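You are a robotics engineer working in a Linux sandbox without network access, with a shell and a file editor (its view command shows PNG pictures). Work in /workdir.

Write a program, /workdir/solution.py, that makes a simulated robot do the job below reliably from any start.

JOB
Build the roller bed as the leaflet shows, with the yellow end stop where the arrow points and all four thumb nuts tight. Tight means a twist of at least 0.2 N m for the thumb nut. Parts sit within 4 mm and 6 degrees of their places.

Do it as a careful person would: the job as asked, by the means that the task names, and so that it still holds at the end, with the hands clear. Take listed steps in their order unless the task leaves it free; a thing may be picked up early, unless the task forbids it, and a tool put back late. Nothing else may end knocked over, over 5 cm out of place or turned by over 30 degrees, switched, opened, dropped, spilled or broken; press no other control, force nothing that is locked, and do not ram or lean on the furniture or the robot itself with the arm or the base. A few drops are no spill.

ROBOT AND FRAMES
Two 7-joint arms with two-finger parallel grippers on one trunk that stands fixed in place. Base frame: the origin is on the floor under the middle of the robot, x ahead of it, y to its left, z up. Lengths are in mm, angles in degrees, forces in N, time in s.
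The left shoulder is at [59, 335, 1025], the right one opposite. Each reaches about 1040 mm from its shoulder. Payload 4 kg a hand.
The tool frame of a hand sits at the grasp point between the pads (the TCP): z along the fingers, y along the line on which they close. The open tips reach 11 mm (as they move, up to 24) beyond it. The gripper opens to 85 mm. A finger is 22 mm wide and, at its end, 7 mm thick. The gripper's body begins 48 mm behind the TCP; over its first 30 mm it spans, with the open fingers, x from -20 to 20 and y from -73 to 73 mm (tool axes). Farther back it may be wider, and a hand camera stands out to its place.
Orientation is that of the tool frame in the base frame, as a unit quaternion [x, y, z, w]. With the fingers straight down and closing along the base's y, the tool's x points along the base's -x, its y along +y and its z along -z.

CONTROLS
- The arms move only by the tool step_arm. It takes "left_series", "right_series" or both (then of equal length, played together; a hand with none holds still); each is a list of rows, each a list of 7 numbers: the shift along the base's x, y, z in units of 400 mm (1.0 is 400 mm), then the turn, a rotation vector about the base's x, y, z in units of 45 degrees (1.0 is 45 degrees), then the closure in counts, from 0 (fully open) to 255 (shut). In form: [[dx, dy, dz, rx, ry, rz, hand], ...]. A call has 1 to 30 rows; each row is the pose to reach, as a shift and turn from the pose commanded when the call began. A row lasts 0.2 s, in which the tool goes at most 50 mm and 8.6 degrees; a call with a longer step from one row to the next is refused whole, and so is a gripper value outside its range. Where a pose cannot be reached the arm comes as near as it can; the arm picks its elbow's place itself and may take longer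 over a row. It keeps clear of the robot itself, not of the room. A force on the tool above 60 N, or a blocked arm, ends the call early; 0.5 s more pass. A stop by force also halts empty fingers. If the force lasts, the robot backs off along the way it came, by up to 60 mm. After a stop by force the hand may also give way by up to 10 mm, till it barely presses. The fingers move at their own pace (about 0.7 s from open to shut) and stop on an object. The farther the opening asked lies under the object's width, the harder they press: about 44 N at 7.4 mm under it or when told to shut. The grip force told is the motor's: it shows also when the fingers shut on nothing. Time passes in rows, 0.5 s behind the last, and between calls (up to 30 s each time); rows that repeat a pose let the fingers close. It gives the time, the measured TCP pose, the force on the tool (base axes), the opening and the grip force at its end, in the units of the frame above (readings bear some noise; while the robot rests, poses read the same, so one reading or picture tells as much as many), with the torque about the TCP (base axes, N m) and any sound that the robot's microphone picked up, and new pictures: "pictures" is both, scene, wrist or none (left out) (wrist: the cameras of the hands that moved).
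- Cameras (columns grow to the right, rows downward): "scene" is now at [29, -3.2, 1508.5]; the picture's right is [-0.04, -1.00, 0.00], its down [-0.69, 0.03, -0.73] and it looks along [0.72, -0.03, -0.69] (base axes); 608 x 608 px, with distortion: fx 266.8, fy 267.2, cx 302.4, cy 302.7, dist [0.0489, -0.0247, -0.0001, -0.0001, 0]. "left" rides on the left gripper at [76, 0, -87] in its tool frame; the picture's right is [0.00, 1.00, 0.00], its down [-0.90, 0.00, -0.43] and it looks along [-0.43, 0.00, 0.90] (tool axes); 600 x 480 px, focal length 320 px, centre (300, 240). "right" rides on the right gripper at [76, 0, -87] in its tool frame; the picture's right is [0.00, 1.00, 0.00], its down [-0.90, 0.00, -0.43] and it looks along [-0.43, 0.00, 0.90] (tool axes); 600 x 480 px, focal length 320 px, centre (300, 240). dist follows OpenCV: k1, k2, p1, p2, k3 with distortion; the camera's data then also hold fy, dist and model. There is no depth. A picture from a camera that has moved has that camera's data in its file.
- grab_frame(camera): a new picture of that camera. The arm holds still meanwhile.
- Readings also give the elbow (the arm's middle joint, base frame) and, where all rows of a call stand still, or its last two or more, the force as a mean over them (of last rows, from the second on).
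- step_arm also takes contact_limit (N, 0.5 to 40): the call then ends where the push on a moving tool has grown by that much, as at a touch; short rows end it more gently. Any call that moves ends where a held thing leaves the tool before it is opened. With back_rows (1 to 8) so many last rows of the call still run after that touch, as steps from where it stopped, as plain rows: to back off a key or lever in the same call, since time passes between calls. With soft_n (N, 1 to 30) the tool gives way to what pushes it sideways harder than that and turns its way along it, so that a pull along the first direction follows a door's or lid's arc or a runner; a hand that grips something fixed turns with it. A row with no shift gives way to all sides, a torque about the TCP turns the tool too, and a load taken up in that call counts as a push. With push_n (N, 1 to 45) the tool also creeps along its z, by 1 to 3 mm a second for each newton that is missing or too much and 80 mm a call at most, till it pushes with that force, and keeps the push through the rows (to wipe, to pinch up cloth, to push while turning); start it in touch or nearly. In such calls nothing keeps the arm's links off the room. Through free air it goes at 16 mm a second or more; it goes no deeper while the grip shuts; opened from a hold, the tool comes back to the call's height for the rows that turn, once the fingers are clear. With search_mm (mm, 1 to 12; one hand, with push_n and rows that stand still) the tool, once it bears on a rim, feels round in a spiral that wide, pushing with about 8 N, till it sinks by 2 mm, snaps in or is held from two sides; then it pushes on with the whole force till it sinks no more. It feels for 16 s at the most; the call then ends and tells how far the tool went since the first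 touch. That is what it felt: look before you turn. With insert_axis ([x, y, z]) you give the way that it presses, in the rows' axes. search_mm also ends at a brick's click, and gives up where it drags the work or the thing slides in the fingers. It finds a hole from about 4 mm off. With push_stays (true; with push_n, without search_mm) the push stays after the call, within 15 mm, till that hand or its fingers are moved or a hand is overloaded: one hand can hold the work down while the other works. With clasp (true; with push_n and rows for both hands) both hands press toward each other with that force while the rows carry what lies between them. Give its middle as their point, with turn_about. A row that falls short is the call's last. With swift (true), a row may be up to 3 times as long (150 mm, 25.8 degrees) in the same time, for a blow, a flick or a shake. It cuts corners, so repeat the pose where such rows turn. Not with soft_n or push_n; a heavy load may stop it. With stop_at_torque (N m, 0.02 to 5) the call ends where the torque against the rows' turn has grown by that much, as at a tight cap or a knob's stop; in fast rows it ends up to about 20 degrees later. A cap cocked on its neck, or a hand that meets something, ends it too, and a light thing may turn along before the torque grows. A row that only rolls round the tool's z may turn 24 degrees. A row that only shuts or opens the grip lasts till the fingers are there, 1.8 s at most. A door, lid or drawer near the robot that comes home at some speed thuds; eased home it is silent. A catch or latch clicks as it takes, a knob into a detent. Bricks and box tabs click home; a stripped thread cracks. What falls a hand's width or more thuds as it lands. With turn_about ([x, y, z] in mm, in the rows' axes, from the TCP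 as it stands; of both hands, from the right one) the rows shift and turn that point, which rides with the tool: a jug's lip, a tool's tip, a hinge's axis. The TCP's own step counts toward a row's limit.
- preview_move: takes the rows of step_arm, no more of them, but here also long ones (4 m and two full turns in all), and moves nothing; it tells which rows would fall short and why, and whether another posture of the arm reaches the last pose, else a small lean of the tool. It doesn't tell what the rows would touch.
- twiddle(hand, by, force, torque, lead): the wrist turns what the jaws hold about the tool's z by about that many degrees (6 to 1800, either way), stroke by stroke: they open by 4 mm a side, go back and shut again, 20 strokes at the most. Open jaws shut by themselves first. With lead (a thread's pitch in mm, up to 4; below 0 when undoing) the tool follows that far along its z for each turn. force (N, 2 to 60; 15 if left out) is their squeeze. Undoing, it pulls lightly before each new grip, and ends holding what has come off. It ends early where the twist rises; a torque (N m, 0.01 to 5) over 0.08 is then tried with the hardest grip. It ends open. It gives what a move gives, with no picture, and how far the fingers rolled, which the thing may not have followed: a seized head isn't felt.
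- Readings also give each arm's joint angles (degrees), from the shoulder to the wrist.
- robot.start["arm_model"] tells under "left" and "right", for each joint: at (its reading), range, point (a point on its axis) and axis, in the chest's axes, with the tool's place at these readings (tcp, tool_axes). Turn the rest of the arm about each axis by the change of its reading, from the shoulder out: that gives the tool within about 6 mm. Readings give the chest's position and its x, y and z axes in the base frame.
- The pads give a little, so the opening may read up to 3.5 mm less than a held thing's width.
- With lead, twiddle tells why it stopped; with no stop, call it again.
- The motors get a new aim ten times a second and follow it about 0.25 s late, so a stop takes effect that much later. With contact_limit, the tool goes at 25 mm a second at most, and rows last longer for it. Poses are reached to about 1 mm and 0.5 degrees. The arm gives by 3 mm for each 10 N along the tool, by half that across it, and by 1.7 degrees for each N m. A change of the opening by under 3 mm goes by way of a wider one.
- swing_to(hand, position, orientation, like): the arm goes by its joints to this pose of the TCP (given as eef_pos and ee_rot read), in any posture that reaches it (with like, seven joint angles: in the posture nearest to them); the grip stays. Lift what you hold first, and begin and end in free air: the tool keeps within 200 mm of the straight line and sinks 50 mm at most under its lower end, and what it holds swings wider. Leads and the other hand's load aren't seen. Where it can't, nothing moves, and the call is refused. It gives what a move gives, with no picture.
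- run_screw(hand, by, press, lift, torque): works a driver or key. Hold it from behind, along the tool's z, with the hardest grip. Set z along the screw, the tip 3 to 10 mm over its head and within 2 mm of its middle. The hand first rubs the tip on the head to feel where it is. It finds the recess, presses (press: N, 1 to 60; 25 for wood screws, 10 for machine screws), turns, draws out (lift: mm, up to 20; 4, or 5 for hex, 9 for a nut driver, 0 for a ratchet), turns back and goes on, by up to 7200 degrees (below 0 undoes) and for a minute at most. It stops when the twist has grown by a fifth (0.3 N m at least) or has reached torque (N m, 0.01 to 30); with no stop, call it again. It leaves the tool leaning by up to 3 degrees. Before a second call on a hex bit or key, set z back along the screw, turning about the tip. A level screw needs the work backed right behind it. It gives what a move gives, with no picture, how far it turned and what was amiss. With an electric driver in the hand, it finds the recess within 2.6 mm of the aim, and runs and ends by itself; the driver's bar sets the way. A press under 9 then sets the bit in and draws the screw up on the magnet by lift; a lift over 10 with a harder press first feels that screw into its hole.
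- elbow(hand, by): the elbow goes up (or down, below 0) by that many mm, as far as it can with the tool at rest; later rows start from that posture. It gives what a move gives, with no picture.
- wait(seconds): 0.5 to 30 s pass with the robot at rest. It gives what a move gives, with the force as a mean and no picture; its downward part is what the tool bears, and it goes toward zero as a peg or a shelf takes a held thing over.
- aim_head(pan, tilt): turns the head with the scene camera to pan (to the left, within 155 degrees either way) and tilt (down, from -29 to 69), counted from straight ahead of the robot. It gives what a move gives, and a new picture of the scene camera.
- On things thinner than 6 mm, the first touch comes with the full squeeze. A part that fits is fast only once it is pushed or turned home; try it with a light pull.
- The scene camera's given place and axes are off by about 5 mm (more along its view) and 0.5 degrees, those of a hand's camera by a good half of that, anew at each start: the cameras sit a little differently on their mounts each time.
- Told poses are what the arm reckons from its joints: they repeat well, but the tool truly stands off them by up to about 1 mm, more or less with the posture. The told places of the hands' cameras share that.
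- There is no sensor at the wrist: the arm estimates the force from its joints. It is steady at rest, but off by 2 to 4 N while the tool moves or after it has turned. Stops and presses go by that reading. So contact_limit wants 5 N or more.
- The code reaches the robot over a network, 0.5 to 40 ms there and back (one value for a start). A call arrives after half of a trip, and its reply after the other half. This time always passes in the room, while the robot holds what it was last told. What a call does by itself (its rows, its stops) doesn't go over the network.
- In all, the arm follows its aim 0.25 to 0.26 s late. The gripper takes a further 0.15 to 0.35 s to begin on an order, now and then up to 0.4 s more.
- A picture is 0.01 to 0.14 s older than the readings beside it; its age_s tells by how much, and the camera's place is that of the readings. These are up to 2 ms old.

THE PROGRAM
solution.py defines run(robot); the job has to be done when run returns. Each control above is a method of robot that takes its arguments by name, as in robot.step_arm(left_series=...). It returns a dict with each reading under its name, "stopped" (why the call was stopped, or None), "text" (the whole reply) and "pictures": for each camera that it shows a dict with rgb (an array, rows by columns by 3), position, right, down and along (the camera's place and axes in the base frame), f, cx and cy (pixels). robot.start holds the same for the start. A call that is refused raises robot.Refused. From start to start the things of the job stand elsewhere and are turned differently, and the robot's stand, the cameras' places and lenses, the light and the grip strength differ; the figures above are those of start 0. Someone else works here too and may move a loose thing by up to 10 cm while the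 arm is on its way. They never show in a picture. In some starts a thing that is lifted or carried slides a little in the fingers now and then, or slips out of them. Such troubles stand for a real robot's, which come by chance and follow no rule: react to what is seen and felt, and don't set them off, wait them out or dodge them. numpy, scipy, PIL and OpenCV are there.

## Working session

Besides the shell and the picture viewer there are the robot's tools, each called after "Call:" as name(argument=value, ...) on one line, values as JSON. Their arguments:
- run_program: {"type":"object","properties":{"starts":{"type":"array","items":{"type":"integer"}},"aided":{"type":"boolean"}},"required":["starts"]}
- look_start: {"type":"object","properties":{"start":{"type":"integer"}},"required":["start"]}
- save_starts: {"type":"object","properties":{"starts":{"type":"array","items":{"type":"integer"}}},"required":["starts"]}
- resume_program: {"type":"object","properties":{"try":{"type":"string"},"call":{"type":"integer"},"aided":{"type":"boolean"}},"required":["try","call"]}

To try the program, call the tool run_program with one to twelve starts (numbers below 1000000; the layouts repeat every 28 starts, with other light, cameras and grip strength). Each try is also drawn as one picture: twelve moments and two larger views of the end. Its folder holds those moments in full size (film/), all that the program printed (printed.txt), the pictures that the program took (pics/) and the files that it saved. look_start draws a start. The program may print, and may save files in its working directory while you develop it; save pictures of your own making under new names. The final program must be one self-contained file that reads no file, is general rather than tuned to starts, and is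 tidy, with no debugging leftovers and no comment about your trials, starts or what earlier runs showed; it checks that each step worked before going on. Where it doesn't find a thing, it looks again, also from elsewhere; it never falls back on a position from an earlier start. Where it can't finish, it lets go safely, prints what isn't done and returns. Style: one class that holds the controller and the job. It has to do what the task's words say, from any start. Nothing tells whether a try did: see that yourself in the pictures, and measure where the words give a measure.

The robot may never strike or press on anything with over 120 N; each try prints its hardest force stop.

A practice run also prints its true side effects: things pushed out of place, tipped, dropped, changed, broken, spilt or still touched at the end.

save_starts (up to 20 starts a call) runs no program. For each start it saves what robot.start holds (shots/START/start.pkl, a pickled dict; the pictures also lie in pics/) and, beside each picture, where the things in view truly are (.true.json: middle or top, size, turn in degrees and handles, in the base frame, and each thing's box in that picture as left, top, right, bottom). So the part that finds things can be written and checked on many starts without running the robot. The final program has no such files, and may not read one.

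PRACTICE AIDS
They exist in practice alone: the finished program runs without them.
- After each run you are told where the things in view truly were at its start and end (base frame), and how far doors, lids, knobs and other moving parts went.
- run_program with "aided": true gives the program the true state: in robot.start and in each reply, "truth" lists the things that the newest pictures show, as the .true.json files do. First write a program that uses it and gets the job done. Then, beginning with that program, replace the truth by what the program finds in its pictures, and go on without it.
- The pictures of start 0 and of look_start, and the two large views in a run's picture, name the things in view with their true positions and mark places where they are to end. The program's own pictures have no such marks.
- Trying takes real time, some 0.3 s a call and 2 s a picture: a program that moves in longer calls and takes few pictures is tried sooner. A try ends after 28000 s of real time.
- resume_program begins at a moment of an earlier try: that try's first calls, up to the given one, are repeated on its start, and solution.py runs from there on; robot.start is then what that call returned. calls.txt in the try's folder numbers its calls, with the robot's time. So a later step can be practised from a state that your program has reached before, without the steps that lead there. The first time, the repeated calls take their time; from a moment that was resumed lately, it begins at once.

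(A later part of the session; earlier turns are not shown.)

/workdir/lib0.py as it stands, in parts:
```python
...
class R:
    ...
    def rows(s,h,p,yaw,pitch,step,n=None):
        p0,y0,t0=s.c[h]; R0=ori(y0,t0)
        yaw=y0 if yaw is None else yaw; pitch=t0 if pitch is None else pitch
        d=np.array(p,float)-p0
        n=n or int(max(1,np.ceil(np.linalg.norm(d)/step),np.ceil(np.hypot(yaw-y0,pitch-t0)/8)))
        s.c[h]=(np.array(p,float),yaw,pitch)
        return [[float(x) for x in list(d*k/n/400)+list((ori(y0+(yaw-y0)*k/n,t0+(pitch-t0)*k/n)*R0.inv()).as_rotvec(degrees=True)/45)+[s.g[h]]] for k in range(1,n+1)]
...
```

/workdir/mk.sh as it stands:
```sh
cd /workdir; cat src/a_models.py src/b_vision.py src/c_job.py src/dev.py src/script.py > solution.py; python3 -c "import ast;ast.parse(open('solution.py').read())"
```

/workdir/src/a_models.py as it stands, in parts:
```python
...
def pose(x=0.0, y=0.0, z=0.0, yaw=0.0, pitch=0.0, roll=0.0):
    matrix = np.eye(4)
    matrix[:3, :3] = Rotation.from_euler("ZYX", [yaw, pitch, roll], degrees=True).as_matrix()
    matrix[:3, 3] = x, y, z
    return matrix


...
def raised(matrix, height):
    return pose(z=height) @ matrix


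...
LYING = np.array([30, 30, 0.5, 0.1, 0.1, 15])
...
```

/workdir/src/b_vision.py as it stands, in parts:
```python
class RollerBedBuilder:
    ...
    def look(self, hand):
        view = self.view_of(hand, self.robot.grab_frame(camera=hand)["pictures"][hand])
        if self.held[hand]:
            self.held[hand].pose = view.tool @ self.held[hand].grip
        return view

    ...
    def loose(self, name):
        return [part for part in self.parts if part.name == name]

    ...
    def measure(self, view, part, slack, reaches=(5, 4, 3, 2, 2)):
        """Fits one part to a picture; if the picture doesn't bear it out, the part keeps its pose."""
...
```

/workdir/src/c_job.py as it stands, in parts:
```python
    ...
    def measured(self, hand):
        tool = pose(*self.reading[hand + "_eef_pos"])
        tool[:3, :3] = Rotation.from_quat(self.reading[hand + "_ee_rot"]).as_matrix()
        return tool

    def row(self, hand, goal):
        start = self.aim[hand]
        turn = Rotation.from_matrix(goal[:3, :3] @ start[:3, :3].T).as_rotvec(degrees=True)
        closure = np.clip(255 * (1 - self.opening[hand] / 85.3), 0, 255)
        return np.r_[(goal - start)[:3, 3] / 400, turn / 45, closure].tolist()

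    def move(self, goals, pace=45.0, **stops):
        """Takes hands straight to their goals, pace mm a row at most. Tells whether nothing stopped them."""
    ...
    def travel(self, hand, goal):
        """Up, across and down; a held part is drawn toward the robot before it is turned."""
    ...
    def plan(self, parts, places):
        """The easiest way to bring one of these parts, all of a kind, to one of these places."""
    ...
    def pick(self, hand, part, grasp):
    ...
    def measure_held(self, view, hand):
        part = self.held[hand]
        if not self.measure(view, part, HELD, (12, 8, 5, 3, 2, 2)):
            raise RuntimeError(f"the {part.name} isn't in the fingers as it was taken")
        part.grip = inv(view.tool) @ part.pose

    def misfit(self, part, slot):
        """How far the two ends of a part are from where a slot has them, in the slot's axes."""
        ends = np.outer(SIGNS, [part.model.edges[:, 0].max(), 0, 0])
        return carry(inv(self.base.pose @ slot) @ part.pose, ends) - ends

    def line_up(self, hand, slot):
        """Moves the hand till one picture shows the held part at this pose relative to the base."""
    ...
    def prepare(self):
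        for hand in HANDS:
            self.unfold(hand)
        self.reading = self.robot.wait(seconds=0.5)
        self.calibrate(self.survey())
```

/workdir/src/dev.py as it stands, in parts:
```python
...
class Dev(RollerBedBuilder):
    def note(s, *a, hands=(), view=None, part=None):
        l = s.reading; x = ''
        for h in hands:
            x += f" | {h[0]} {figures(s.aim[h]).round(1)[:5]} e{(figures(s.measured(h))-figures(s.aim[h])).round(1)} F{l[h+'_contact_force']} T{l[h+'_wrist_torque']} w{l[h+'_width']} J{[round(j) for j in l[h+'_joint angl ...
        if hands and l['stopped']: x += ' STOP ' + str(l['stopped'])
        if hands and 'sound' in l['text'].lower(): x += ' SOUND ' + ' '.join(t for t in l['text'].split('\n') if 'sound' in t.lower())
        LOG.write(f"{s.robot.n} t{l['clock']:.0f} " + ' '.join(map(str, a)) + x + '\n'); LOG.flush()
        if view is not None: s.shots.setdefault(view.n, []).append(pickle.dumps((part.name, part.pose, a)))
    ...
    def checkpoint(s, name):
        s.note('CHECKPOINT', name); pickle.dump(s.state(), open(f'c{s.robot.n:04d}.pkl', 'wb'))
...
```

Call:
run_program(starts=[0,8,15,18], aided=true)

```text
start 0: the program ran to its end; ended at 112 s after 77 calls; force stops 0; side effects: none; picture: runs/010_start0/film.png
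truly, at the start (base frame, mm): roller bed base middle [684.0, -26.0, 769.0], turned -91.0 degrees; notched rail middle [688.0, 181.0, 754.0], turned -2.0 degrees; keeper strip middle [682.0, 251.0, 751.0], turned -1.0 degrees; notched rail middle [701.0, -227.0, 754.0], turned -3.0 degrees; keeper strip middle [773.0, -280.0, 751.0], turned 1.0 degrees; roller middle [547.0, 381.0, 759.0], turned -91.0 degrees; roller middle [607.0, 381.0, 759.0], turned -91.0 degrees; roller middle [667.0, 380.0, 759.0], turned -91.0 degrees; roller middle [568.0, -440.0, 759.0], turned -74.0 degrees; roller middle [626.0, -423.0, 759.0], turned -74.0 degrees; roller middle [683.0, -407.0, 759.0], turned -74.0 degrees; end stop middle [546.0, 15.0, 756.0], turned -96.0 degrees; thumb nut middle [821.0, 299.0, 749.0], turned 4.0 degrees; thumb nut middle [750.0, 376.0, 749.0], turned 15.0 degrees; thumb nut middle [826.0, -367.0, 749.0], turned -19.0 degrees; thumb nut middle [769.0, -368.0, 749.0], turned 12.0 degrees
truly, at the end (base frame, mm): roller bed base middle [644.0, -15.0, 769.0], turned -90.0 degrees; notched rail middle [569.0, -15.0, 766.0], turned -90.0 degrees; keeper strip middle [682.0, 251.0, 751.0], turned -1.0 degrees; notched rail middle [699.0, -237.0, 750.0], turned -3.0 degrees; keeper strip middle [773.0, -280.0, 751.0], turned 1.0 degrees; roller middle [547.0, 381.0, 759.0], turned -91.0 degrees; roller middle [607.0, 381.0, 759.0], turned -91.0 degrees; roller middle [667.0, 380.0, 759.0], turned -91.0 degrees; roller middle [568.0, -440.0, 759.0], turned -74.0 degrees; roller middle [626.0, -423.0, 759.0], turned -74.0 degrees; roller middle [683.0, -407.0, 759.0], turned -74.0 degrees; end stop middle [639.0, 195.0, 756.0], turned -2.0 degrees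; thumb nut middle [821.0, 299.0, 749.0], turned 4.0 degrees; thumb nut middle [750.0, 376.0, 749.0], turned 15.0 degrees; thumb nut middle [826.0, -367.0, 749.0], turned -19.0 degrees; thumb nut middle [769.0, -368.0, 749.0], turned 12.0 degrees
^^^^^^^^^^^^^^^^^^^^^^^^^^^^^^
  File "solution.py", line 537, in glide
    raise RuntimeError(f"the {hand} hand was stopped: {self.reading['stopped']}")
RuntimeError: the right hand was stopped: stopped in row 2 (right hand): the held thing left the tool; the commanded pose is now the measured one

start 8: the program ran to its end; ended at 95 s after 59 calls; force stops 0; side effects: none; picture: runs/010_start8/film.png
truly, at the start (base frame, mm): roller bed base middle [692.0, -6.0, 769.0], turned -90.0 degrees; notched rail middle [700.0, 185.0, 754.0], turned 0.0 degrees; keeper strip middle [694.0, 233.0, 751.0], turned -1.0 degrees; notched rail middle [755.0, -214.0, 754.0], turned 5.0 degrees; keeper strip middle [675.0, -276.0, 751.0], turned 2.0 degrees; roller middle [573.0, 397.0, 759.0], turned -101.0 degrees; roller middle [632.0, 385.0, 759.0], turned -101.0 degrees; roller middle [691.0, 374.0, 759.0], turned -101.0 degrees; roller middle [570.0, -425.0, 759.0], turned -102.0 degrees; roller middle [629.0, -437.0, 759.0], turned -102.0 degrees; roller middle [688.0, -450.0, 759.0], turned -102.0 degrees; end stop middle [559.0, -7.0, 756.0], turned -79.0 degrees; thumb nut middle [813.0, 309.0, 749.0], turned -11.0 degrees; thumb nut middle [819.0, 382.0, 749.0], turned 28.0 degrees; thumb nut middle [773.0, -339.0, 749.0], turned 17.0 degrees; thumb nut middle [756.0, -430.0, 749.0], turned 15.0 degrees
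truly, at the end (base frame, mm): roller bed base middle [664.0, -7.0, 769.0], turned -90.0 degrees; notched rail middle [590.0, -8.0, 766.0], turned -90.0 degrees; keeper strip middle [694.0, 233.0, 751.0], turned -1.0 degrees; notched rail middle [755.0, -214.0, 754.0], turned 5.0 degrees; keeper strip middle [675.0, -276.0, 751.0], turned 2.0 degrees; roller middle [573.0, 397.0, 759.0], turned -101.0 degrees; roller middle [632.0, 385.0, 759.0], turned -101.0 degrees; roller middle [691.0, 374.0, 759.0], turned -101.0 degrees; roller middle [570.0, -425.0, 759.0], turned -102.0 degrees; roller middle [629.0, -437.0, 759.0], turned -102.0 degrees; roller middle [688.0, -450.0, 759.0], turned -102.0 degrees; end stop middle [650.0, 185.0, 756.0], turned 0.0 degrees; thumb nut middle [813.0, 309.0, 749.0], turned -11.0 degrees; thumb nut middle [819.0, 382.0, 749.0], turned 28.0 degrees; thumb nut middle [773.0, -339.0, 749.0], turned 17.0 degrees; thumb nut middle [756.0, -430.0, 749.0], turned 15.0 degrees
 in run
    try: script(j)
         ~~~~~~^^^
  File "solution.py", line 860, in script
    j.slide_base(); j.checkpoint('slid')
    ~~~~~~~~~~~~^^
  File "solution.py", line 808, in slide_base
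    raise RuntimeError("the base isn't where it was slid")
RuntimeError: the base isn't where it was slid

start 15: the program ran to its end; ended at 71 s after 46 calls; force stops 0; side effects: bed rail is still touched; picture: runs/010_start15/film.png
truly, at the start (base frame, mm): roller bed base middle [692.0, -12.0, 769.0], turned -94.0 degrees; notched rail middle [682.0, 189.0, 754.0], turned 0.0 degrees; keeper strip middle [720.0, 250.0, 751.0], turned 0.0 degrees; notched rail middle [801.0, -226.0, 754.0], turned 6.0 degrees; keeper strip middle [681.0, -294.0, 751.0], turned 3.0 degrees; roller middle [548.0, 381.0, 759.0], turned -94.0 degrees; roller middle [608.0, 377.0, 759.0], turned -94.0 degrees; roller middle [668.0, 373.0, 759.0], turned -94.0 degrees; roller middle [557.0, -460.0, 759.0], turned -87.0 degrees; roller middle [617.0, -456.0, 759.0], turned -87.0 degrees; roller middle [677.0, -453.0, 759.0], turned -87.0 degrees; end stop middle [550.0, -85.0, 756.0], turned -94.0 degrees; thumb nut middle [726.0, 305.0, 749.0], turned 31.0 degrees; thumb nut middle [806.0, 362.0, 749.0], turned -15.0 degrees; thumb nut middle [876.0, -338.0, 749.0], turned 31.0 degrees; thumb nut middle [750.0, -408.0, 749.0], turned -34.0 degrees
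truly, at the end (base frame, mm): roller bed base middle [680.0, -9.0, 771.0], turned -94.0 degrees; notched rail middle [606.0, -4.0, 795.0], turned -94.0 degrees; keeper strip middle [720.0, 250.0, 751.0], turned 0.0 degrees; notched rail middle [801.0, -226.0, 754.0], turned 6.0 degrees; keeper strip middle [681.0, -294.0, 751.0], turned 3.0 degrees; roller middle [548.0, 381.0, 759.0], turned -94.0 degrees; roller middle [608.0, 377.0, 759.0], turned -94.0 degrees; roller middle [668.0, 373.0, 759.0], turned -94.0 degrees; roller middle [557.0, -460.0, 759.0], turned -87.0 degrees; roller middle [617.0, -456.0, 759.0], turned -87.0 degrees; roller middle [677.0, -453.0, 759.0], turned -87.0 degrees; end stop middle [550.0, -85.0, 756.0], turned -94.0 degrees; thumb nut middle [726.0, 305.0, 749.0], turned 31.0 degrees; thumb nut middle [806.0, 362.0, 749.0], turned -15.0 degrees; thumb nut middle [876.0, -338.0, 749.0], turned 31.0 degrees; thumb nut middle [750.0, -408.0, 749.0], turned -34.0 degrees
^^
  File "solution.py", line 707, in seat
    self.line_up(hand, raised(slot @ pose(*aside), hover))
    ~~~~~~~~~~~~^^^^^^^^^^^^^^^^^^^^^^^^^^^^^^^^^^^^^^^^^^
  File "solution.py", line 682, in line_up
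    raise RuntimeError("the base isn't where it was")
RuntimeError: the base isn't where it was

start 18: the program ran to its end; ended at 98 s after 61 calls; force stops 0; side effects: none; picture: runs/010_start18/film.png
truly, at the start (base frame, mm): roller bed base middle [735.0, -36.0, 769.0], turned -85.0 degrees; notched rail middle [696.0, 188.0, 754.0], turned -5.0 degrees; keeper strip middle [700.0, 237.0, 751.0], turned 0.0 degrees; notched rail middle [704.0, -238.0, 754.0], turned -2.0 degrees; keeper strip middle [695.0, -296.0, 751.0], turned -2.0 degrees; roller middle [564.0, 348.0, 759.0], turned -77.0 degrees; roller middle [623.0, 362.0, 759.0], turned -77.0 degrees; roller middle [681.0, 376.0, 759.0], turned -77.0 degrees; roller middle [558.0, -426.0, 759.0], turned -86.0 degrees; roller middle [618.0, -421.0, 759.0], turned -86.0 degrees; roller middle [678.0, -417.0, 759.0], turned -86.0 degrees; end stop middle [567.0, -36.0, 756.0], turned -96.0 degrees; thumb nut middle [784.0, 296.0, 749.0], turned -22.0 degrees; thumb nut middle [841.0, -366.0, 749.0], turned 13.0 degrees; thumb nut middle [742.0, -436.0, 749.0], turned -20.0 degrees; roller rest middle [618.0, -421.0, 745.0], turned -86.0 degrees
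truly, at the end (base frame, mm): roller bed base middle [652.0, -27.0, 769.0], turned -89.0 degrees; notched rail middle [576.0, -29.0, 766.0], turned -89.0 degrees; keeper strip middle [700.0, 237.0, 751.0], turned 0.0 degrees; notched rail middle [704.0, -238.0, 754.0], turned -2.0 degrees; keeper strip middle [695.0, -296.0, 751.0], turned -2.0 degrees; roller middle [564.0, 348.0, 759.0], turned -77.0 degrees; roller middle [623.0, 362.0, 759.0], turned -77.0 degrees; roller middle [681.0, 376.0, 759.0], turned -77.0 degrees; roller middle [558.0, -426.0, 759.0], turned -86.0 degrees; roller middle [618.0, -421.0, 759.0], turned -86.0 degrees; roller middle [678.0, -417.0, 759.0], turned -86.0 degrees; end stop middle [746.0, 183.0, 756.0], turned -5.0 degrees; thumb nut middle [784.0, 296.0, 749.0], turned -22.0 degrees; thumb nut middle [778.0, 399.0, 749.0], turned 17.0 degrees; thumb nut middle [841.0, -366.0, 749.0], turned 13.0 degrees; thumb nut middle [742.0, -436.0, 749.0], turned -20.0 degrees
 in run
    try: script(j)
         ~~~~~~^^^
  File "solution.py", line 860, in script
    j.slide_base(); j.checkpoint('slid')
    ~~~~~~~~~~~~^^
  File "solution.py", line 808, in slide_base
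    raise RuntimeError("the base isn't where it was slid")
RuntimeError: the base isn't where it was slid
```

```bash
cd /workdir; grep -v -e search -e notches runs/010_start0/log.txt | head -120 | sed 's/ J\[.*\]//; s/  */ /g' | cut -c1-190
```

```text
6 t30 move | l [650. 129.3 890. -70. 0. ] e[ 0. -0. -0.9 -0. 0.2 0. ] F[-3.5, -0.4, 2.9] T[-0.43, -0.99, -0.32] w85.3
8 t30 mounts [-1.23 2.93 -8.48 0.2 0.24 0.25] [ 0.72 2.6 -0.78 -0.1 0.27 0.01]
9 t35 move | l [650. 129.9 890. 70. 0. ] e[ 0. -0.6 0.2 0. 0.1 -0.2] F[-3.0, -0.4, 3.5] T[-0.28, -0.82, -0.31] w85.3
11 t35 mounts [-1.11 2.14 -8.62 0.03 0.22 0.28] [ 1.24 2.78 -0.72 -0.13 0.25 0.04]
11 t35 CHECKPOINT prepared
11 t35 plan rail left 17 [684. 182. 773. -2. -15. 180.] [608. -19. 785. -91. -15. 180.]
12 t38 move | r [ 520. -430. 1000. 0. -10.] e[-0.3 -0.6 -0.2 0.1 -0.1 -0. ] F[-1.2, -1.1, -2.2] T[0.35, -0.23, 0.04] w85.3
13 t41 move | l [684. 182.1 903. -1.7 -15. ] e[-0.1 -0.3 0.4 -0.2 -0.2 0.2] F[-2.9, 0.7, 1.8] T[-0.5, -0.94, -0.34] w60.5
14 t41 measure rail 0.95 [0.09 0.04 0.2 0. 0.01 0. ]
15 t43 move | l [684.1 182.1 808.2 -1.7 -15. ] e[ 0. 0.5 0.2 -0.2 0. 0.1] F[-2.7, 0.6, 3.5] T[-0.52, -0.82, -0.36] w36.3
16 t45 move | l [684.1 182.1 773.2 -1.7 -15. ] e[-0.4 -0.4 -0.1 -0.2 0. 0.1] F[1.4, 1.0, 0.7] T[0.12, 0.25, -0.03] w36.3
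17 t46 grip | l [684.1 182.1 773.2 -1.7 -15. ] e[-0.2 -0.4 0.1 -0.2 0. 0.2] F[1.2, 0.9, 0.0] T[0.14, -0.13, -0.06] w19.9
18 t47 move | l [684.1 182.1 840. -1.7 -15. ] e[ 0.3 0.4 0.3 -0.2 0. 0.2] F[0.9, -0.4, -3.0] T[0.29, 0.12, -0.05] w19.9
19 t49 move | l [608.4 182.1 840. -1.7 -15. ] e[ 0.1 -0.7 -0.1 -0.2 0. 0.1] F[1.4, 0.2, -2.1] T[0.09, 0.15, 0.01] w19.9
20 t52 move | l [608.4 -19.3 840. -91.3 -15. ] e[-0.6 -0.1 -0.4 0. -0.1 -0.1] F[2.3, 0.3, -1.9] T[0.2, 0.4, -0.07] w19.9
21 t53 move | l [608.4 -19.3 834.7 -91.3 -15. ] e[-0.2 -0.2 -0.3 0. -0.1 0.1] F[2.4, -1.5, -1.5] T[0.36, 0.53, 0.04] w19.9
22 t53 measure rail 0.92 [ 0.01 0.67 -2.41 -0.02 -0.15 -0.1 ]
22 t53 measure base 0.96 [ 0.09 1.26 -0.61 -0.11 -0.01 -0.14]
22 t53 misfit [ 0.67 -0.65 -2.03 0.67 -1.16 -2.53]
23 t54 move | l [609.3 -18.8 837. -91.4 -14.9] e[ 0.3 0.2 0.6 0.1 -0.2 0.1] F[1.9, -1.7, -3.1] T[0.32, 0.45, -0.05] w19.9
24 t54 measure rail 0.92 [-0.03 -0.01 -0.05 -0.01 0.04 0.01]
24 t54 measure base 0.89 [ 0.05 -0.11 -0.33 -0.07 0.01 -0.06]
24 t54 misfit [-0.26 0.54 1.06 -0.26 -0.47 0.75]
25 t55 move | l [609.4 -19. 836.1 -91.5 -14.9] e[-0.2 0.4 -0.4 0.3 -0.2 0.1] F[2.2, -1.1, -1.9] T[0.35, 0.41, -0.07] w19.9
26 t55 measure rail 0.95 [-0.03 -0.01 0.06 -0.01 0.05 -0. ]
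26 t55 measure base 0.89 [ 0.03 0.24 -0.07 -0.05 -0. -0.02]
26 t55 misfit [-0.31 0.3 -1.11 -0.31 -0.81 -1.13]
27 t56 move | l [609.8 -19.4 837.2 -91.7 -14.9] e[-0.1 -0.2 -0.2 -0. -0.1 -0.2] F[2.0, -0.4, -2.3] T[0.22, 0.47, -0.06] w19.9
28 t56 measure rail 0.94 [ 0.04 -0. 0.02 -0.01 -0.06 -0.01]
28 t56 measure base 0.89 [ 0.08 -0.02 0.09 -0.03 -0.01 0.03]
28 t56 misfit [ 0.62 -1.08 0.37 0.63 0.77 0.21]
29 t57 move | l [609.7 -18.8 836.9 -91.4 -14.8] e[-0. 0.4 0.5 0.2 -0.1 -0.1] F[2.3, -0.6, -2.5] T[0.19, 0.52, -0.12] w19.9
30 t58 move | l [609.7 -18.8 823.7 -91.4 -14.8] e[-0.3 0.2 0.1 0.2 -0.1 -0.1] F[-2.1, 0.7, -1.7] T[-0.03, -0.18, 0.06] w19.9
31 t58 measure rail 0.95 [ 0. -0.01 -0.09 -0.01 -0.01 -0.01]
31 t58 lower 37 [-0.65 0.44 37.05 -0.65 -0.37 37.01]
32 t60 move | l [609.7 -18.8 786.1 -91.4 -14.8] e[ 0.1 -0.3 27.3 0.1 -0.9 0. ] F[-0.1, -0.2, 0.3] T[0.0, -0.06, -0.02] w19.9 STOP stopped in row 6 (left hand): the force on the tool changed 
33 t60 measure rail 0.95 [-0.06 0.02 0.09 -0.01 0.2 0. ]
33 t60 lower -0.5 [ 0.22 0.52 28.28 0.23 -0.01 25.4 ]
34 t62 move | l [609.8 -19.1 838. -91.3 -15.7] e[ 0.1 -0.3 -1.1 0. 1. -0. ] F[1.4, 0.5, -2.7] T[0.07, 0.26, 0.01] w19.9
35 t62 measure rail 0.94 [ 0.07 -0.01 0.03 -0.01 -0.21 -0.05]
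35 t62 measure base 0.89 [-0.08 -0.13 0.03 -0.04 0. -0.03]
35 t62 misfit [ 0.29 0.38 -0.62 0.3 0.01 0.85]
36 t63 move | l [609.8 -19.1 824.9 -91.3 -15.7] e[-0.4 0.2 -0.9 0. 1. -0. ] F[-1.2, 0.1, 0.7] T[-0.01, -0.22, 0.16] w19.9
37 t63 measure rail 0.95 [-0.02 -0.01 -0.01 -0.01 0.07 0.01]
37 t63 lower 37 [-0.31 0.27 36.02 -0.31 -0.27 38.05]
38 t66 move | l [609.8 -19.1 787.4 -91.3 -15.7] e[ 0. 0.2 0.6 -0.1 0.9 0.1] F[-0.8, 1.5, 1.1] T[-0.77, -0.3, -0.06] w19.9
39 t66 measure rail 0.95 [-0.01 0.01 -0.04 -0.01 -0.03 0. ]
39 t66 lower -0.5 [-0.55 0.37 0.59 -0.54 0.17 1.81]
40 t67 grip | l [609.8 -19.1 787.4 -91.3 -15.7] e[-0.4 0.3 -1.6 -0.1 0.9 0.1] F[-0.2, -0.6, -1.6] T[-0.05, -0.17, -0.07] w29.6
41 t68 move | l [609.8 -19.1 827.4 -91.3 -15.7] e[ 0.7 0. -0.6 -0. 0.8 0.2] F[0.9, -0.5, -0.6] T[-0.16, -0.05, -0.06] w29.6
42 t69 move | l [609.8 -19.1 827.4 -91.3 -15.7] e[-0.9 0.5 -0.4 -0.1 0. 0. ] F[2.1, 0.4, -2.2] T[-0.4, 0.07, -0.23] w29.6
43 t70 move | l [609.8 -19.1 877.4 -91.3 -15.7] e[-0.8 -0.2 -0.2 -0.1 0. 0. ] F[-0.7, -1.1, -0.4] T[0.01, -0.27, -0.03] w60.5
44 t70 measure base 0.96 [-0.14 -0.39 0.11 -0.04 0.03 0.17]
44 t70 measure rail 0.92 [-0.66 0.13 0.89 -0. 0.12 0.04]
44 t70 seated [-0.66 0.22 0.56 -0.66 0.03 1.23]
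44 t70 CHECKPOINT rail
44 t70 slide [684. -25. 739.] [642. -13. 739.] -90 ['stop']
44 t70 plan stop left 17 [545. 16. 776. -96. 0. 180.] [639. 195. 776. -2. 0. 180.]
45 t72 move | l [545.4 15.7 906.2 -96.4 0. ] e[-0.6 0.8 -0.4 0.1 -0.2 0. ] F[1.4, -1.2, -0.3] T[0.13, 0.02, -0.01] w60.5
46 t72 measure stop 0.96 [ 0.08 -0.72 0.05 0.01 -0.02 0.02]
47 t73 move | l [546.2 15.7 811.2 -96.4 0. ] e[-1. 0.1 0.1 0. 0.2 -0.1] F[1.5, -0.6, -1.6] T[0.13, 0.29, 0.01] w20.4
48 t76 move | l [546.2 15.7 776.2 -96.4 0. ] e[-0.8 0.1 -0.6 0. 0.2 -0.1] F[-1.2, -2.2, 2.0] T[0.23, -0.22, -0.09] w20.4
49 t77 grip | l [546.2 15.7 776.2 -96.4 0. ] e[-0.8 0.1 -0.5 0. 0.2 -0.1] F[-1.2, -2.1, 2.0] T[0.24, -0.21, -0.13] w4.0
50 t78 move | l [546.2 15.7 838.9 -96.4 0. ] e[-0.4 0.5 -0.4 0. 0.1 -0.2] F[-2.4, -0.1, -0.2] T[-0.04, -0.4, -0.03] w4.0
51 t81 move | l [638.6 195.5 838.9 -1.7 0. ] e[-0.5 0.7 -0.9 -0.4 0.2 -0.1] F[-1.5, -0.9, 1.0] T[-0.08, -0.68, -0.1] w4.0
52 t82 move | l [638.6 195.5 796.2 -1.7 0. ] e[-1.1 0.5 -0.2 -0.4 0.2 -0.1] F[-1.7, -0.7, 0.8] T[-0.18, -0.51, -0.27] w4.0
53 t82 measure stop 0.95 [-0.08 -0.34 0.38 0.02 0.8 -0.14]
54 t84 move | l [639. 195.1 775.3 -1.5 0.8] e[-0.4 0.6 0.5 0.1 -0.5 -0.1] F[-1.2, 0.4, 3.5] T[-0.05, -0.2, 0.07] w4.0
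55 t86 grip | l [639. 195.1 775.3 -1.5 0.8] e[-0.6 0.5 -0.6 -0.1 0.1 -0.2] F[-0.9, 1.3, 0.2] T[-0.17, -0.02, 0.11] w12.8
56 t87 move | l [639. 195.1 815.3 -1.5 0.8] e[-0.9 0. -0.1 -0.1 0. -0.2] F[-0.8, 1.3, -0.3] T[-0.09, -0.25, 0.0] w12.8
57 t88 move | l [639. 195.1 838.7 -1.5 0.8] e[-0.9 0.1 -0.4 -0.1 0. -0.2] F[0.2, -0.1, -0.6] T[0.11, -0.02, 0.12] w23.9
58 t89 move | l [613.1 121.5 879.7 -1.4 0.4] e[-0.5 -0.1 -0.3 -0.2 -0. -0.4] F[0.3, 1.4, 0.3] T[-0.15, 0.04, 0.04] w23.9
59 t91 move | r [ 606.1 -168.4 879.6 -1.4 0.4] e[ 0. 0.1 -0.5 0. -0. -0.2] F[-2.5, -3.0, -2.3] T[0.64, -0.47, 0.02] w23.5
60 t91 measure base 0.91 [-0.26 -0.29 0.22 -0. -0.02 0.08]
61 t91 measure base 0.94 [ 0.36 -0.92 0.53 -0.05 -0.01 -0.07]
62 t92 move | l [611.9 121.4 830.5 -1.4 0.4] e[-1.1 0.9 -0.9 -0.2 0. -0.3] F[0.4, 0.4, 0.1] T[0.05, 0.16, -0.07] w23.9
63 t94 move | l [611.9 121.4 810.5 -1.4 0.4] e[-0.5 0.5 -0.8 -0.2 0. -0.3] F[-0.6, 0.6, -0.4] T[-0.08, -0.17, 0.02] w23.9
64 t96 grip | l [611.9 121.4 810.5 -1.4 0.4] e[-0.5 0.1 -0.7 -0.2 0. -0.3] F[-0.3, -0.1, -0.9] T[-0.17, -0.1, 0.04] w5.7
65 t98 move | l [564.5 131.7 809.7 0. 0.4] e[ 3.7 -1.4 -0.2 0. -0.7 -0.4] F[7.8, -1.8, 0.2] T[-0.33, -0.19, 0.07] w5.7
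66 t100 grip | l [564.5 131.7 809.7 0. 0.4] e[ 3.7 -1.4 -0.2 0. -0.7 -0.4] F[0.5, 1.6, -0.2] T[-0.34, 0.03, 0.02] w23.9
67 t101 move | l [564.5 131.7 899.7 0. 0.4] e[-0.7 -0.1 -0.2 0.1 0.1 -0.3] F[-1.3, 0.6, -0.7] T[-0.04, -0.26, 0.05] w23.9
68 t101 measure base 0.92 [-0.14 0.81 0.42 0.04 -0.04 0.19]
69 t101 measure base 0.96 [ 0.25 -0.6 0.54 0.02 -0.01 -0.09]
69 t101 CHECKPOINT slid
69 t101 plan rail right 23 [ 694. -226. 773. -3. -25. 180.] [719. -21. 786. 90. -25. 180.]
70 t104 move | l [ 520. 430. 1000. 0. -10.] e[-0.9 0.7 -0.2 0.1 0.1 -0.2] F[0.6, 1.8, -2.2] T[-0.5, -0.18, 0.12] w23.9
71 t105 move | r [ 693.5 -225.8 903.5 -2.8 -25. ] e[-0.3 -1.1 0.4 0.1 -0.3 0. ] F[-0.1, 1.7, -0.2] T[-0.2, 0.05, -0.18] w60.1
72 t105 measure rail 0.96 [-0.76 0.42 0.24 0. -0.01 0.01]
73 t107 move | r [ 692.8 -225.4 808.7 -2.8 -25. ] e[ 0.6 -1.1 0.1 0.1 -0.1 0. ] F[-0.1, 1.8, 1.1] T[-0.24, -0.04, -0.28] w35.9
74 t109 move | r [ 692.8 -225.4 773.7 -2.8 -25. ] e[-0.1 -0.7 -0.6 0.1 -0.1 0. ] F[-0.9, 0.7, -1.4] T[-0.07, -0.27, 0.04] w35.9
75 t110 grip | r [ 692.8 -225.4 773.7 -2.8 -25. ] e[ 0. -0.7 -0.5 -0. -0.1 0. ] F[-1.0, 0.5, 2.2] T[0.03, 0.33, 0.1] w19.9
76 t112 move | r [ 692.8 -225.4 841.9 -2.8 -25. ] e[ 0.2 0.1 0.5 0.1 -0.1 0. ] F[-0.1, -0.6, -1.4] T[0.19, -0.05, 0.12] w0.0
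77 t112 move | r [718.8 -21.2 841.9 90. -24.9] e[ -25.5 -201.1 0.4 -91.4 -0.1 -0.5] F[-0.1, 0.0, -1.7] T[0.03, -0.01, 0.02] w0.0 STOP stopped in row 2 (right hand): the held thing left the t
Traceback (most recent call last):
 File "solution.py", line 853, in run
 try: script(j)
 ~~~~~~^^^
 File "solution.py", line 863, in script
 j.install(name); j.checkpoint(name)
 ~~~~~~~~~^^^^^^
 File "solution.py", line 738, in install
 self.seat(job.hand, slot)
 ~~~~~~~~~^^^^^^^^^^^^^^^^
 File "solution.py", line 705, in seat
 self.travel(hand, raised(self.base.pose @ slot, hover) @ inv(part.grip))
 ~~~~~~~~~~~^^^^^^^^^^^^^^^^^^^^^^^^^^^^^^^^^^^^^^^^^^^^^^^^^^^^^^^^^^^^^
 File "solution.py", line 559, in travel
 self.glide(hand, raised(goal, level - goal[2, 3]))
 ~~~~~~~~~~^^^^^^^^^^^^^^^^^^^^^^^^^^^^^^^^^^^^^^^^
 File "solution.py", line 537, in glide
 raise RuntimeError(f"the {hand} hand was stopped: {self.reading['stopped']}")
RuntimeError: the right hand was stopped: stopped in row 2 (right hand): the held thing left the tool; the commanded pose is now the measured one
real 153
```

```bash
cd /workdir && cat > lg <<'EOF'
#!/bin/bash
# lg run from to [pattern]
awk -v a=$2 -v b=$3 '$1+0>=a && $1+0<=b && $2 ~ /^t/' runs/$1/log.txt | grep -v -e search -e notches | grep -E "${4:-.}" | sed -E 's/ J\[[^]]*\]//g; s/ T\[[^]]*\]//g; s/  */ /g; s/\[ /[/g; s/stopped in row/row/; s/; the commanded pose is now the measured one//' | cut -c1-${W:-170}
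EOF
chmod +x lg; echo 8; ./lg 010_start8 22 36 'misfit|lower|STOP|seated'; W=260 ./lg 010_start8 52 60; echo 15; ./lg 010_start15 22 50 'misfit|lower|STOP|seated|base'; echo 18;  ./lg 010_start18 22 36 'misfit|lower|STOP|seated'; W=260 ./lg 010_start18 55 62
```

```text
8
22 t54 misfit [0.81 -0.17 0.59 0.81 -0.53 -0.74]
24 t55 misfit [-0.01 -0.16 -0.8 -0. -0.68 1.22]
26 t56 misfit [0.24 0.2 0.93 0.24 -0.43 0.4 ]
28 t58 lower 37 [0. 0.75 36.3 0. 0.42 36.37]
30 t61 lower -0.5 [0.39 0.33 0.29 0.39 0.44 0.22]
34 t64 seated [0.33 0.25 -0.14 0.33 0.12 0.93]
52 t86 move | l [616.1 137.5 829.7 0.5 0.3] e[-0.4 -0.8 0.5 -0.1 0. 0.1] F[-0.3, 0.9, 1.0] w24.1 | r [618.6 -152.5 830.1 0.5 0.3] e[-0.2 0. 0.3 -0.1 0. 0.1] F[-0.7, 3.5, 4.6] w23.8
53 t88 move | l [616.1 137.5 809.7 0.5 0.3] e[-0.4 -0.5 0.1 -0.1 0. 0.1] F[0.3, -1.1, 0.4] w24.1 | r [618.6 -152.5 810.1 0.5 0.3] e[0.1 0.2 -0.2 -0.1 0.1 0.1] F[1.1, 2.4, -0.9] w23.8
54 t89 grip | l [616.1 137.5 809.7 0.5 0.3] e[-0.2 0.8 0.2 -0.1 0. 0.2] F[-0.1, 1.6, 0.2] w5.8 | r [618.6 -152.5 810.1 0.5 0.3] e[0.1 0.3 -0. -0.1 0. 0.1] F[0.7, 2.7, 0.3] w5.8
55 t92 move | l [568.5 138.6 809.8 0.2 0.3] e[-0.4 -1.3 -0.2 0. 0.1 0.4] F[0.4, 0.7, 0.2] w0.0 | r [569.5 -151.4 810.3 0.2 0.3] e[0. 0.2 -0.6 0.1 0.1 0.1] F[0.1, 2.3, -0.8] w0.0 STOP row 11 (left hand): the held thing left the tool
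56 t93 grip | l [568.1 137.3 809.6 0.2 0.3] e[0.1 0.1 0. 0. 0. 0. ] F[0.6, 0.5, -0.1] w24.1 | r [569.5 -151.2 809.7 0.3 0.3] e[0. 0. 0. 0. 0. 0.] F[0.1, 2.0, -0.2] w24.1
57 t95 move | l [568.1 137.3 899.6 0.2 0.3] e[-0.4 0.4 -0.1 0. -0. 0. ] F[0.0, -1.4, -0.7] w24.1 | r [569.5 -151.2 899.7 0.3 0.3] e[-0.2 -0.2 0.3 -0. 0. 0. ] F[0.7, 1.6, -1.7] w24.1
58 t95 measure base 0.26 [0.16 1.26 -0. 0. -0.01 0.13]
59 t95 measure base 0.29 [0.2 1.39 0.11 -0. -0.01 0.25]
15
22 t54 measure base 0.96 [-0.12 0.9 -0.24 -0.08 -0.02 0.02]
22 t54 misfit [-0.22 -0.14 -0.26 -0.22 -0.7 0.65]
24 t55 measure base 0.89 [0.17 -0.04 0.02 -0.05 -0.02 -0.07]
24 t55 misfit [-0.12 -1.54 -0.81 -0.11 0.38 0.49]
26 t56 measure base 0.89 [-0.14 0.05 0.11 -0.07 -0.04 -0.11]
26 t56 misfit [0.4 1.17 0.76 0.41 -0.33 -0.71]
28 t57 measure base 0.96 [-0.04 -0.08 0.07 -0.03 -0.01 0.02]
28 t57 misfit [-0.03 0.15 -0.69 -0.03 0.42 -0.13]
30 t58 lower 37 [-0.13 -0.05 36.28 -0.13 -0.27 37.08]
31 t60 move | l [617.9 -3.8 784.9 -93.8 -15.2] e[0.1 -0.2 28.5 0.1 -0. -0.1] F[-1.4, 0.4, 1.5] w19.9 STOP row 6 (left hand): the force on the tool changed by as much as w
32 t60 lower -0.5 [0.06 0.5 27.76 0.07 0.2 29.3 ]
34 t61 measure base 0.89 [-0.11 -0.1 -0.03 -0.05 -0.01 0.01]
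34 t61 misfit [-0.01 0.1 0.03 -0.01 0.64 1.15]
36 t62 measure base 0.96 [-0.13 -0.09 0.04 -0.03 -0. 0.01]
36 t62 misfit [0.18 -0.75 -1.12 0.18 -0.36 0.32]
38 t63 measure base 0.96 [0.04 -0.03 0.14 -0.02 -0.01 -0.01]
38 t63 misfit [0.4 0.04 0.61 0.4 0.36 -0.72]
40 t65 lower 37 [0.53 0.1 37.59 0.53 0.08 35.97]
41 t67 move | l [618.4 -3.6 785.2 -93.4 -15.7] e[-0.3 -0.3 20.1 -0.2 0.2 -0.1] F[-0.6, -0.3, 2.4] w19.9 STOP row 8 (left hand): the force on the tool changed by as much a
42 t67 lower -0.5 [-0.54 0.34 12.06 -0.05 -0.02 29.6 ]
44 t69 measure base 0.53 [-0.21 -4.48 0.1 -0. -0. -0.05]
44 t69 misfit [-4.23 -3.12 -26.68 -3.42 0.73 -4.42]
45 t71 move | l [617.7 -3.6 858.8 -93.4 -19.6] e[-10.8 4.9 -43.2 0.1 0.9 -3. ] F[-3.2, -1.6, -14.9] w19.9 STOP row 5 (left hand): the arm was blocked
46 t71 measure base 0.17 [-0.83 1.16 -0.08 -0. 0.01 0.44]
18
23 t54 misfit [0.36 0.45 -0.59 0.36 -0.31 0.68]
25 t55 misfit [-0.63 -1.51 0.15 -0.62 0.42 1.45]
27 t56 misfit [0.87 0.87 0.53 0.87 -0.25 -0.94]
30 t59 lower 37 [-0.55 0.23 35.58 -0.55 -0.25 36.92]
32 t62 lower -0.5 [-0.19 0.38 1.01 -0.19 -0.19 1.13]
36 t65 seated [-0.07 -0.05 0.5 -0.07 0.11 1.08]
55 t89 move | l [649.1 101.5 810.5 4.8 0.4] e[-0.3 -0.3 -0.1 0. -0. -0.1] F[-0.2, 0.2, -1.1] w23.9 | r [673.5 -187.5 810.5 4.8 0.4] e[0.5 0.3 -0.1 0. -0.1 -0.1] F[0.5, -0.7, -0.4] w23.9
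56 t90 grip | l [649.1 101.5 810.5 4.8 0.4] e[-0.4 0.8 0.3 0. 0.1 0. ] F[-0.4, 2.5, -1.1] w5.6 | r [673.5 -187.5 810.5 4.8 0.4] e[0.1 0.9 -0.1 0. -0.1 -0. ] F[-1.3, 1.2, 0.0] w5.6
57 t95 move | l [561.2 117.7 810.1 2.4 0.4] e[4.6 -2.5 0.4 0.3 -0.6 -0.3] F[6.6, -2.4, -1.1] w5.6 | r [573.5 -172. 810.4 2.4 0.4] e[3.1 -2.4 -0.8 -0. -0.4 -0.1] F[4.3, -0.9, -0.4] w5.6
58 t97 grip | l [561.2 117.7 810.1 2.4 0.4] e[4.6 -2.6 0.4 0.3 -0.7 -0.3] F[0.7, 0.1, -1.3] w23.9 | r [573.5 -172. 810.4 2.4 0.4] e[3.1 -2.4 -0.8 -0. -0.5 -0.1] F[-1.6, -0.7, -0.9] w23.9
59 t98 move | l [561.2 117.7 900.1 2.4 0.4] e[0.3 -0.5 0.4 0.3 -0.3 -0.2] F[-0.4, -0.5, -0.7] w23.9 | r [573.5 -172. 900.4 2.4 0.4] e[-0.6 0. 0.4 -0. -0. 0.1] F[-1.3, -0.4, -1.0] w23.9
60 t98 measure base 0.39 [0.43 -0.77 0.04 -0. -0.02 -0.83]
61 t98 measure base 0.95 [0.83 5.98 0.53 0.04 0. -0.87]
```

View /workdir/runs/010_start0/film.png

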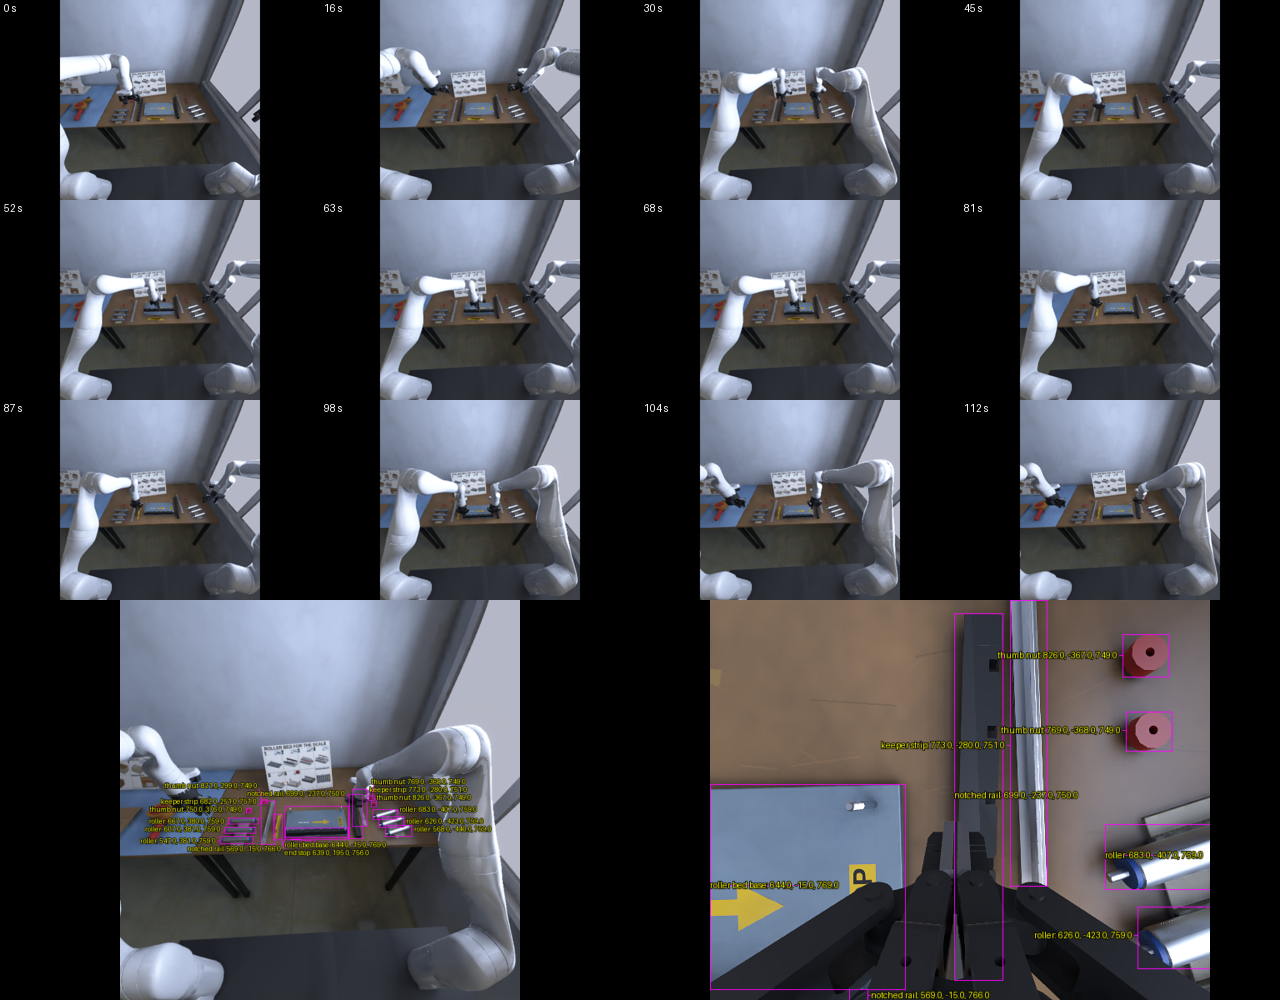

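```bash
cd /workdir && cat > src/script.py <<'EOF'
RESUME=None
def script(j):
    j.prepare(); j.checkpoint('prepared')
    slots=j.open_slots['rail']
    job=j.plan(j.loose('rail'),[j.base.pose@s for s in slots]); slot=inv(j.base.pose)@job.goal; h=job.hand; part=job.part
    j.pick(h,part,job.grasp)
    j.travel(h,raised(j.base.pose@slot,50)@inv(part.grip))
    def state(tag):
        v=j.look(h); j.measure_held(v,h); j.measure(v,j.base,LYING); m=j.misfit(part,slot)
        j.note('EXP',tag,m.round(2).ravel(),'F',j.reading[h+'_contact_force'],'T',j.reading[h+'_wrist_torque'],'STOP' if j.reading['stopped'] else ''); return m
    def helix(drop,radius,per,n,**kw):
        a=j.aim[h]; rows=[]
        for k in range(1,n+1):
            r=radius if k<n else 0
            g=pose(r*np.cos(k*2*np.pi/per),r*np.sin(k*2*np.pi/per),-drop*k/n)@a; rows.append(j.row(h,g))
        j.reading=j.robot.step_arm(**{h+'_series':rows+[rows[-1]]},**kw); j.aim[h]=j.measured(h) if j.reading['stopped'] else g
    mode=MODE(j)
    for dx,dy,yaw in ((0,0,0),(1,0,0),(0,1,0),(0,-1,0),(0,0,.35),(-1,0,0),(0,1.7,0),(0,0,-.6),(0,-2.4,0)):
        j.line_up(h,raised(slot@pose(dx,dy,0,yaw),50))
        m=state(f'--- {dx} {dy} {yaw}')
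        j.move({h:raised(j.aim[h],38-m[:,2].mean())},4,contact_limit=10); m=state('top')
        if m[:,2].max()<41:
            if mode==0: j.move({h:raised(j.aim[h],24-m[:,2].mean())},2,contact_limit=10)
            elif mode==1:
                j.move({h:raised(j.aim[h],31-m[:,2].mean())},2,contact_limit=10); helix(7,1.2,5,16)
            elif mode==2:
                j.move({h:raised(j.aim[h],31-m[:,2].mean())},2,contact_limit=10); helix(7,2.,6,19)
            m=state('step')
        j.move({h:pose(*j.aim[h][:2,3],j.aim[h][2,3]+50-m[:,2].min())@pose(*-j.aim[h][:3,3])@j.aim[h]},6,contact_limit=20)
def MODE(j): return {684:0,692:1,735:2}.get(min((684,692,735),key=lambda x:abs(x-j.base.pose[0,3])))
EOF
sh mk.sh
```

```text
(no output)
```

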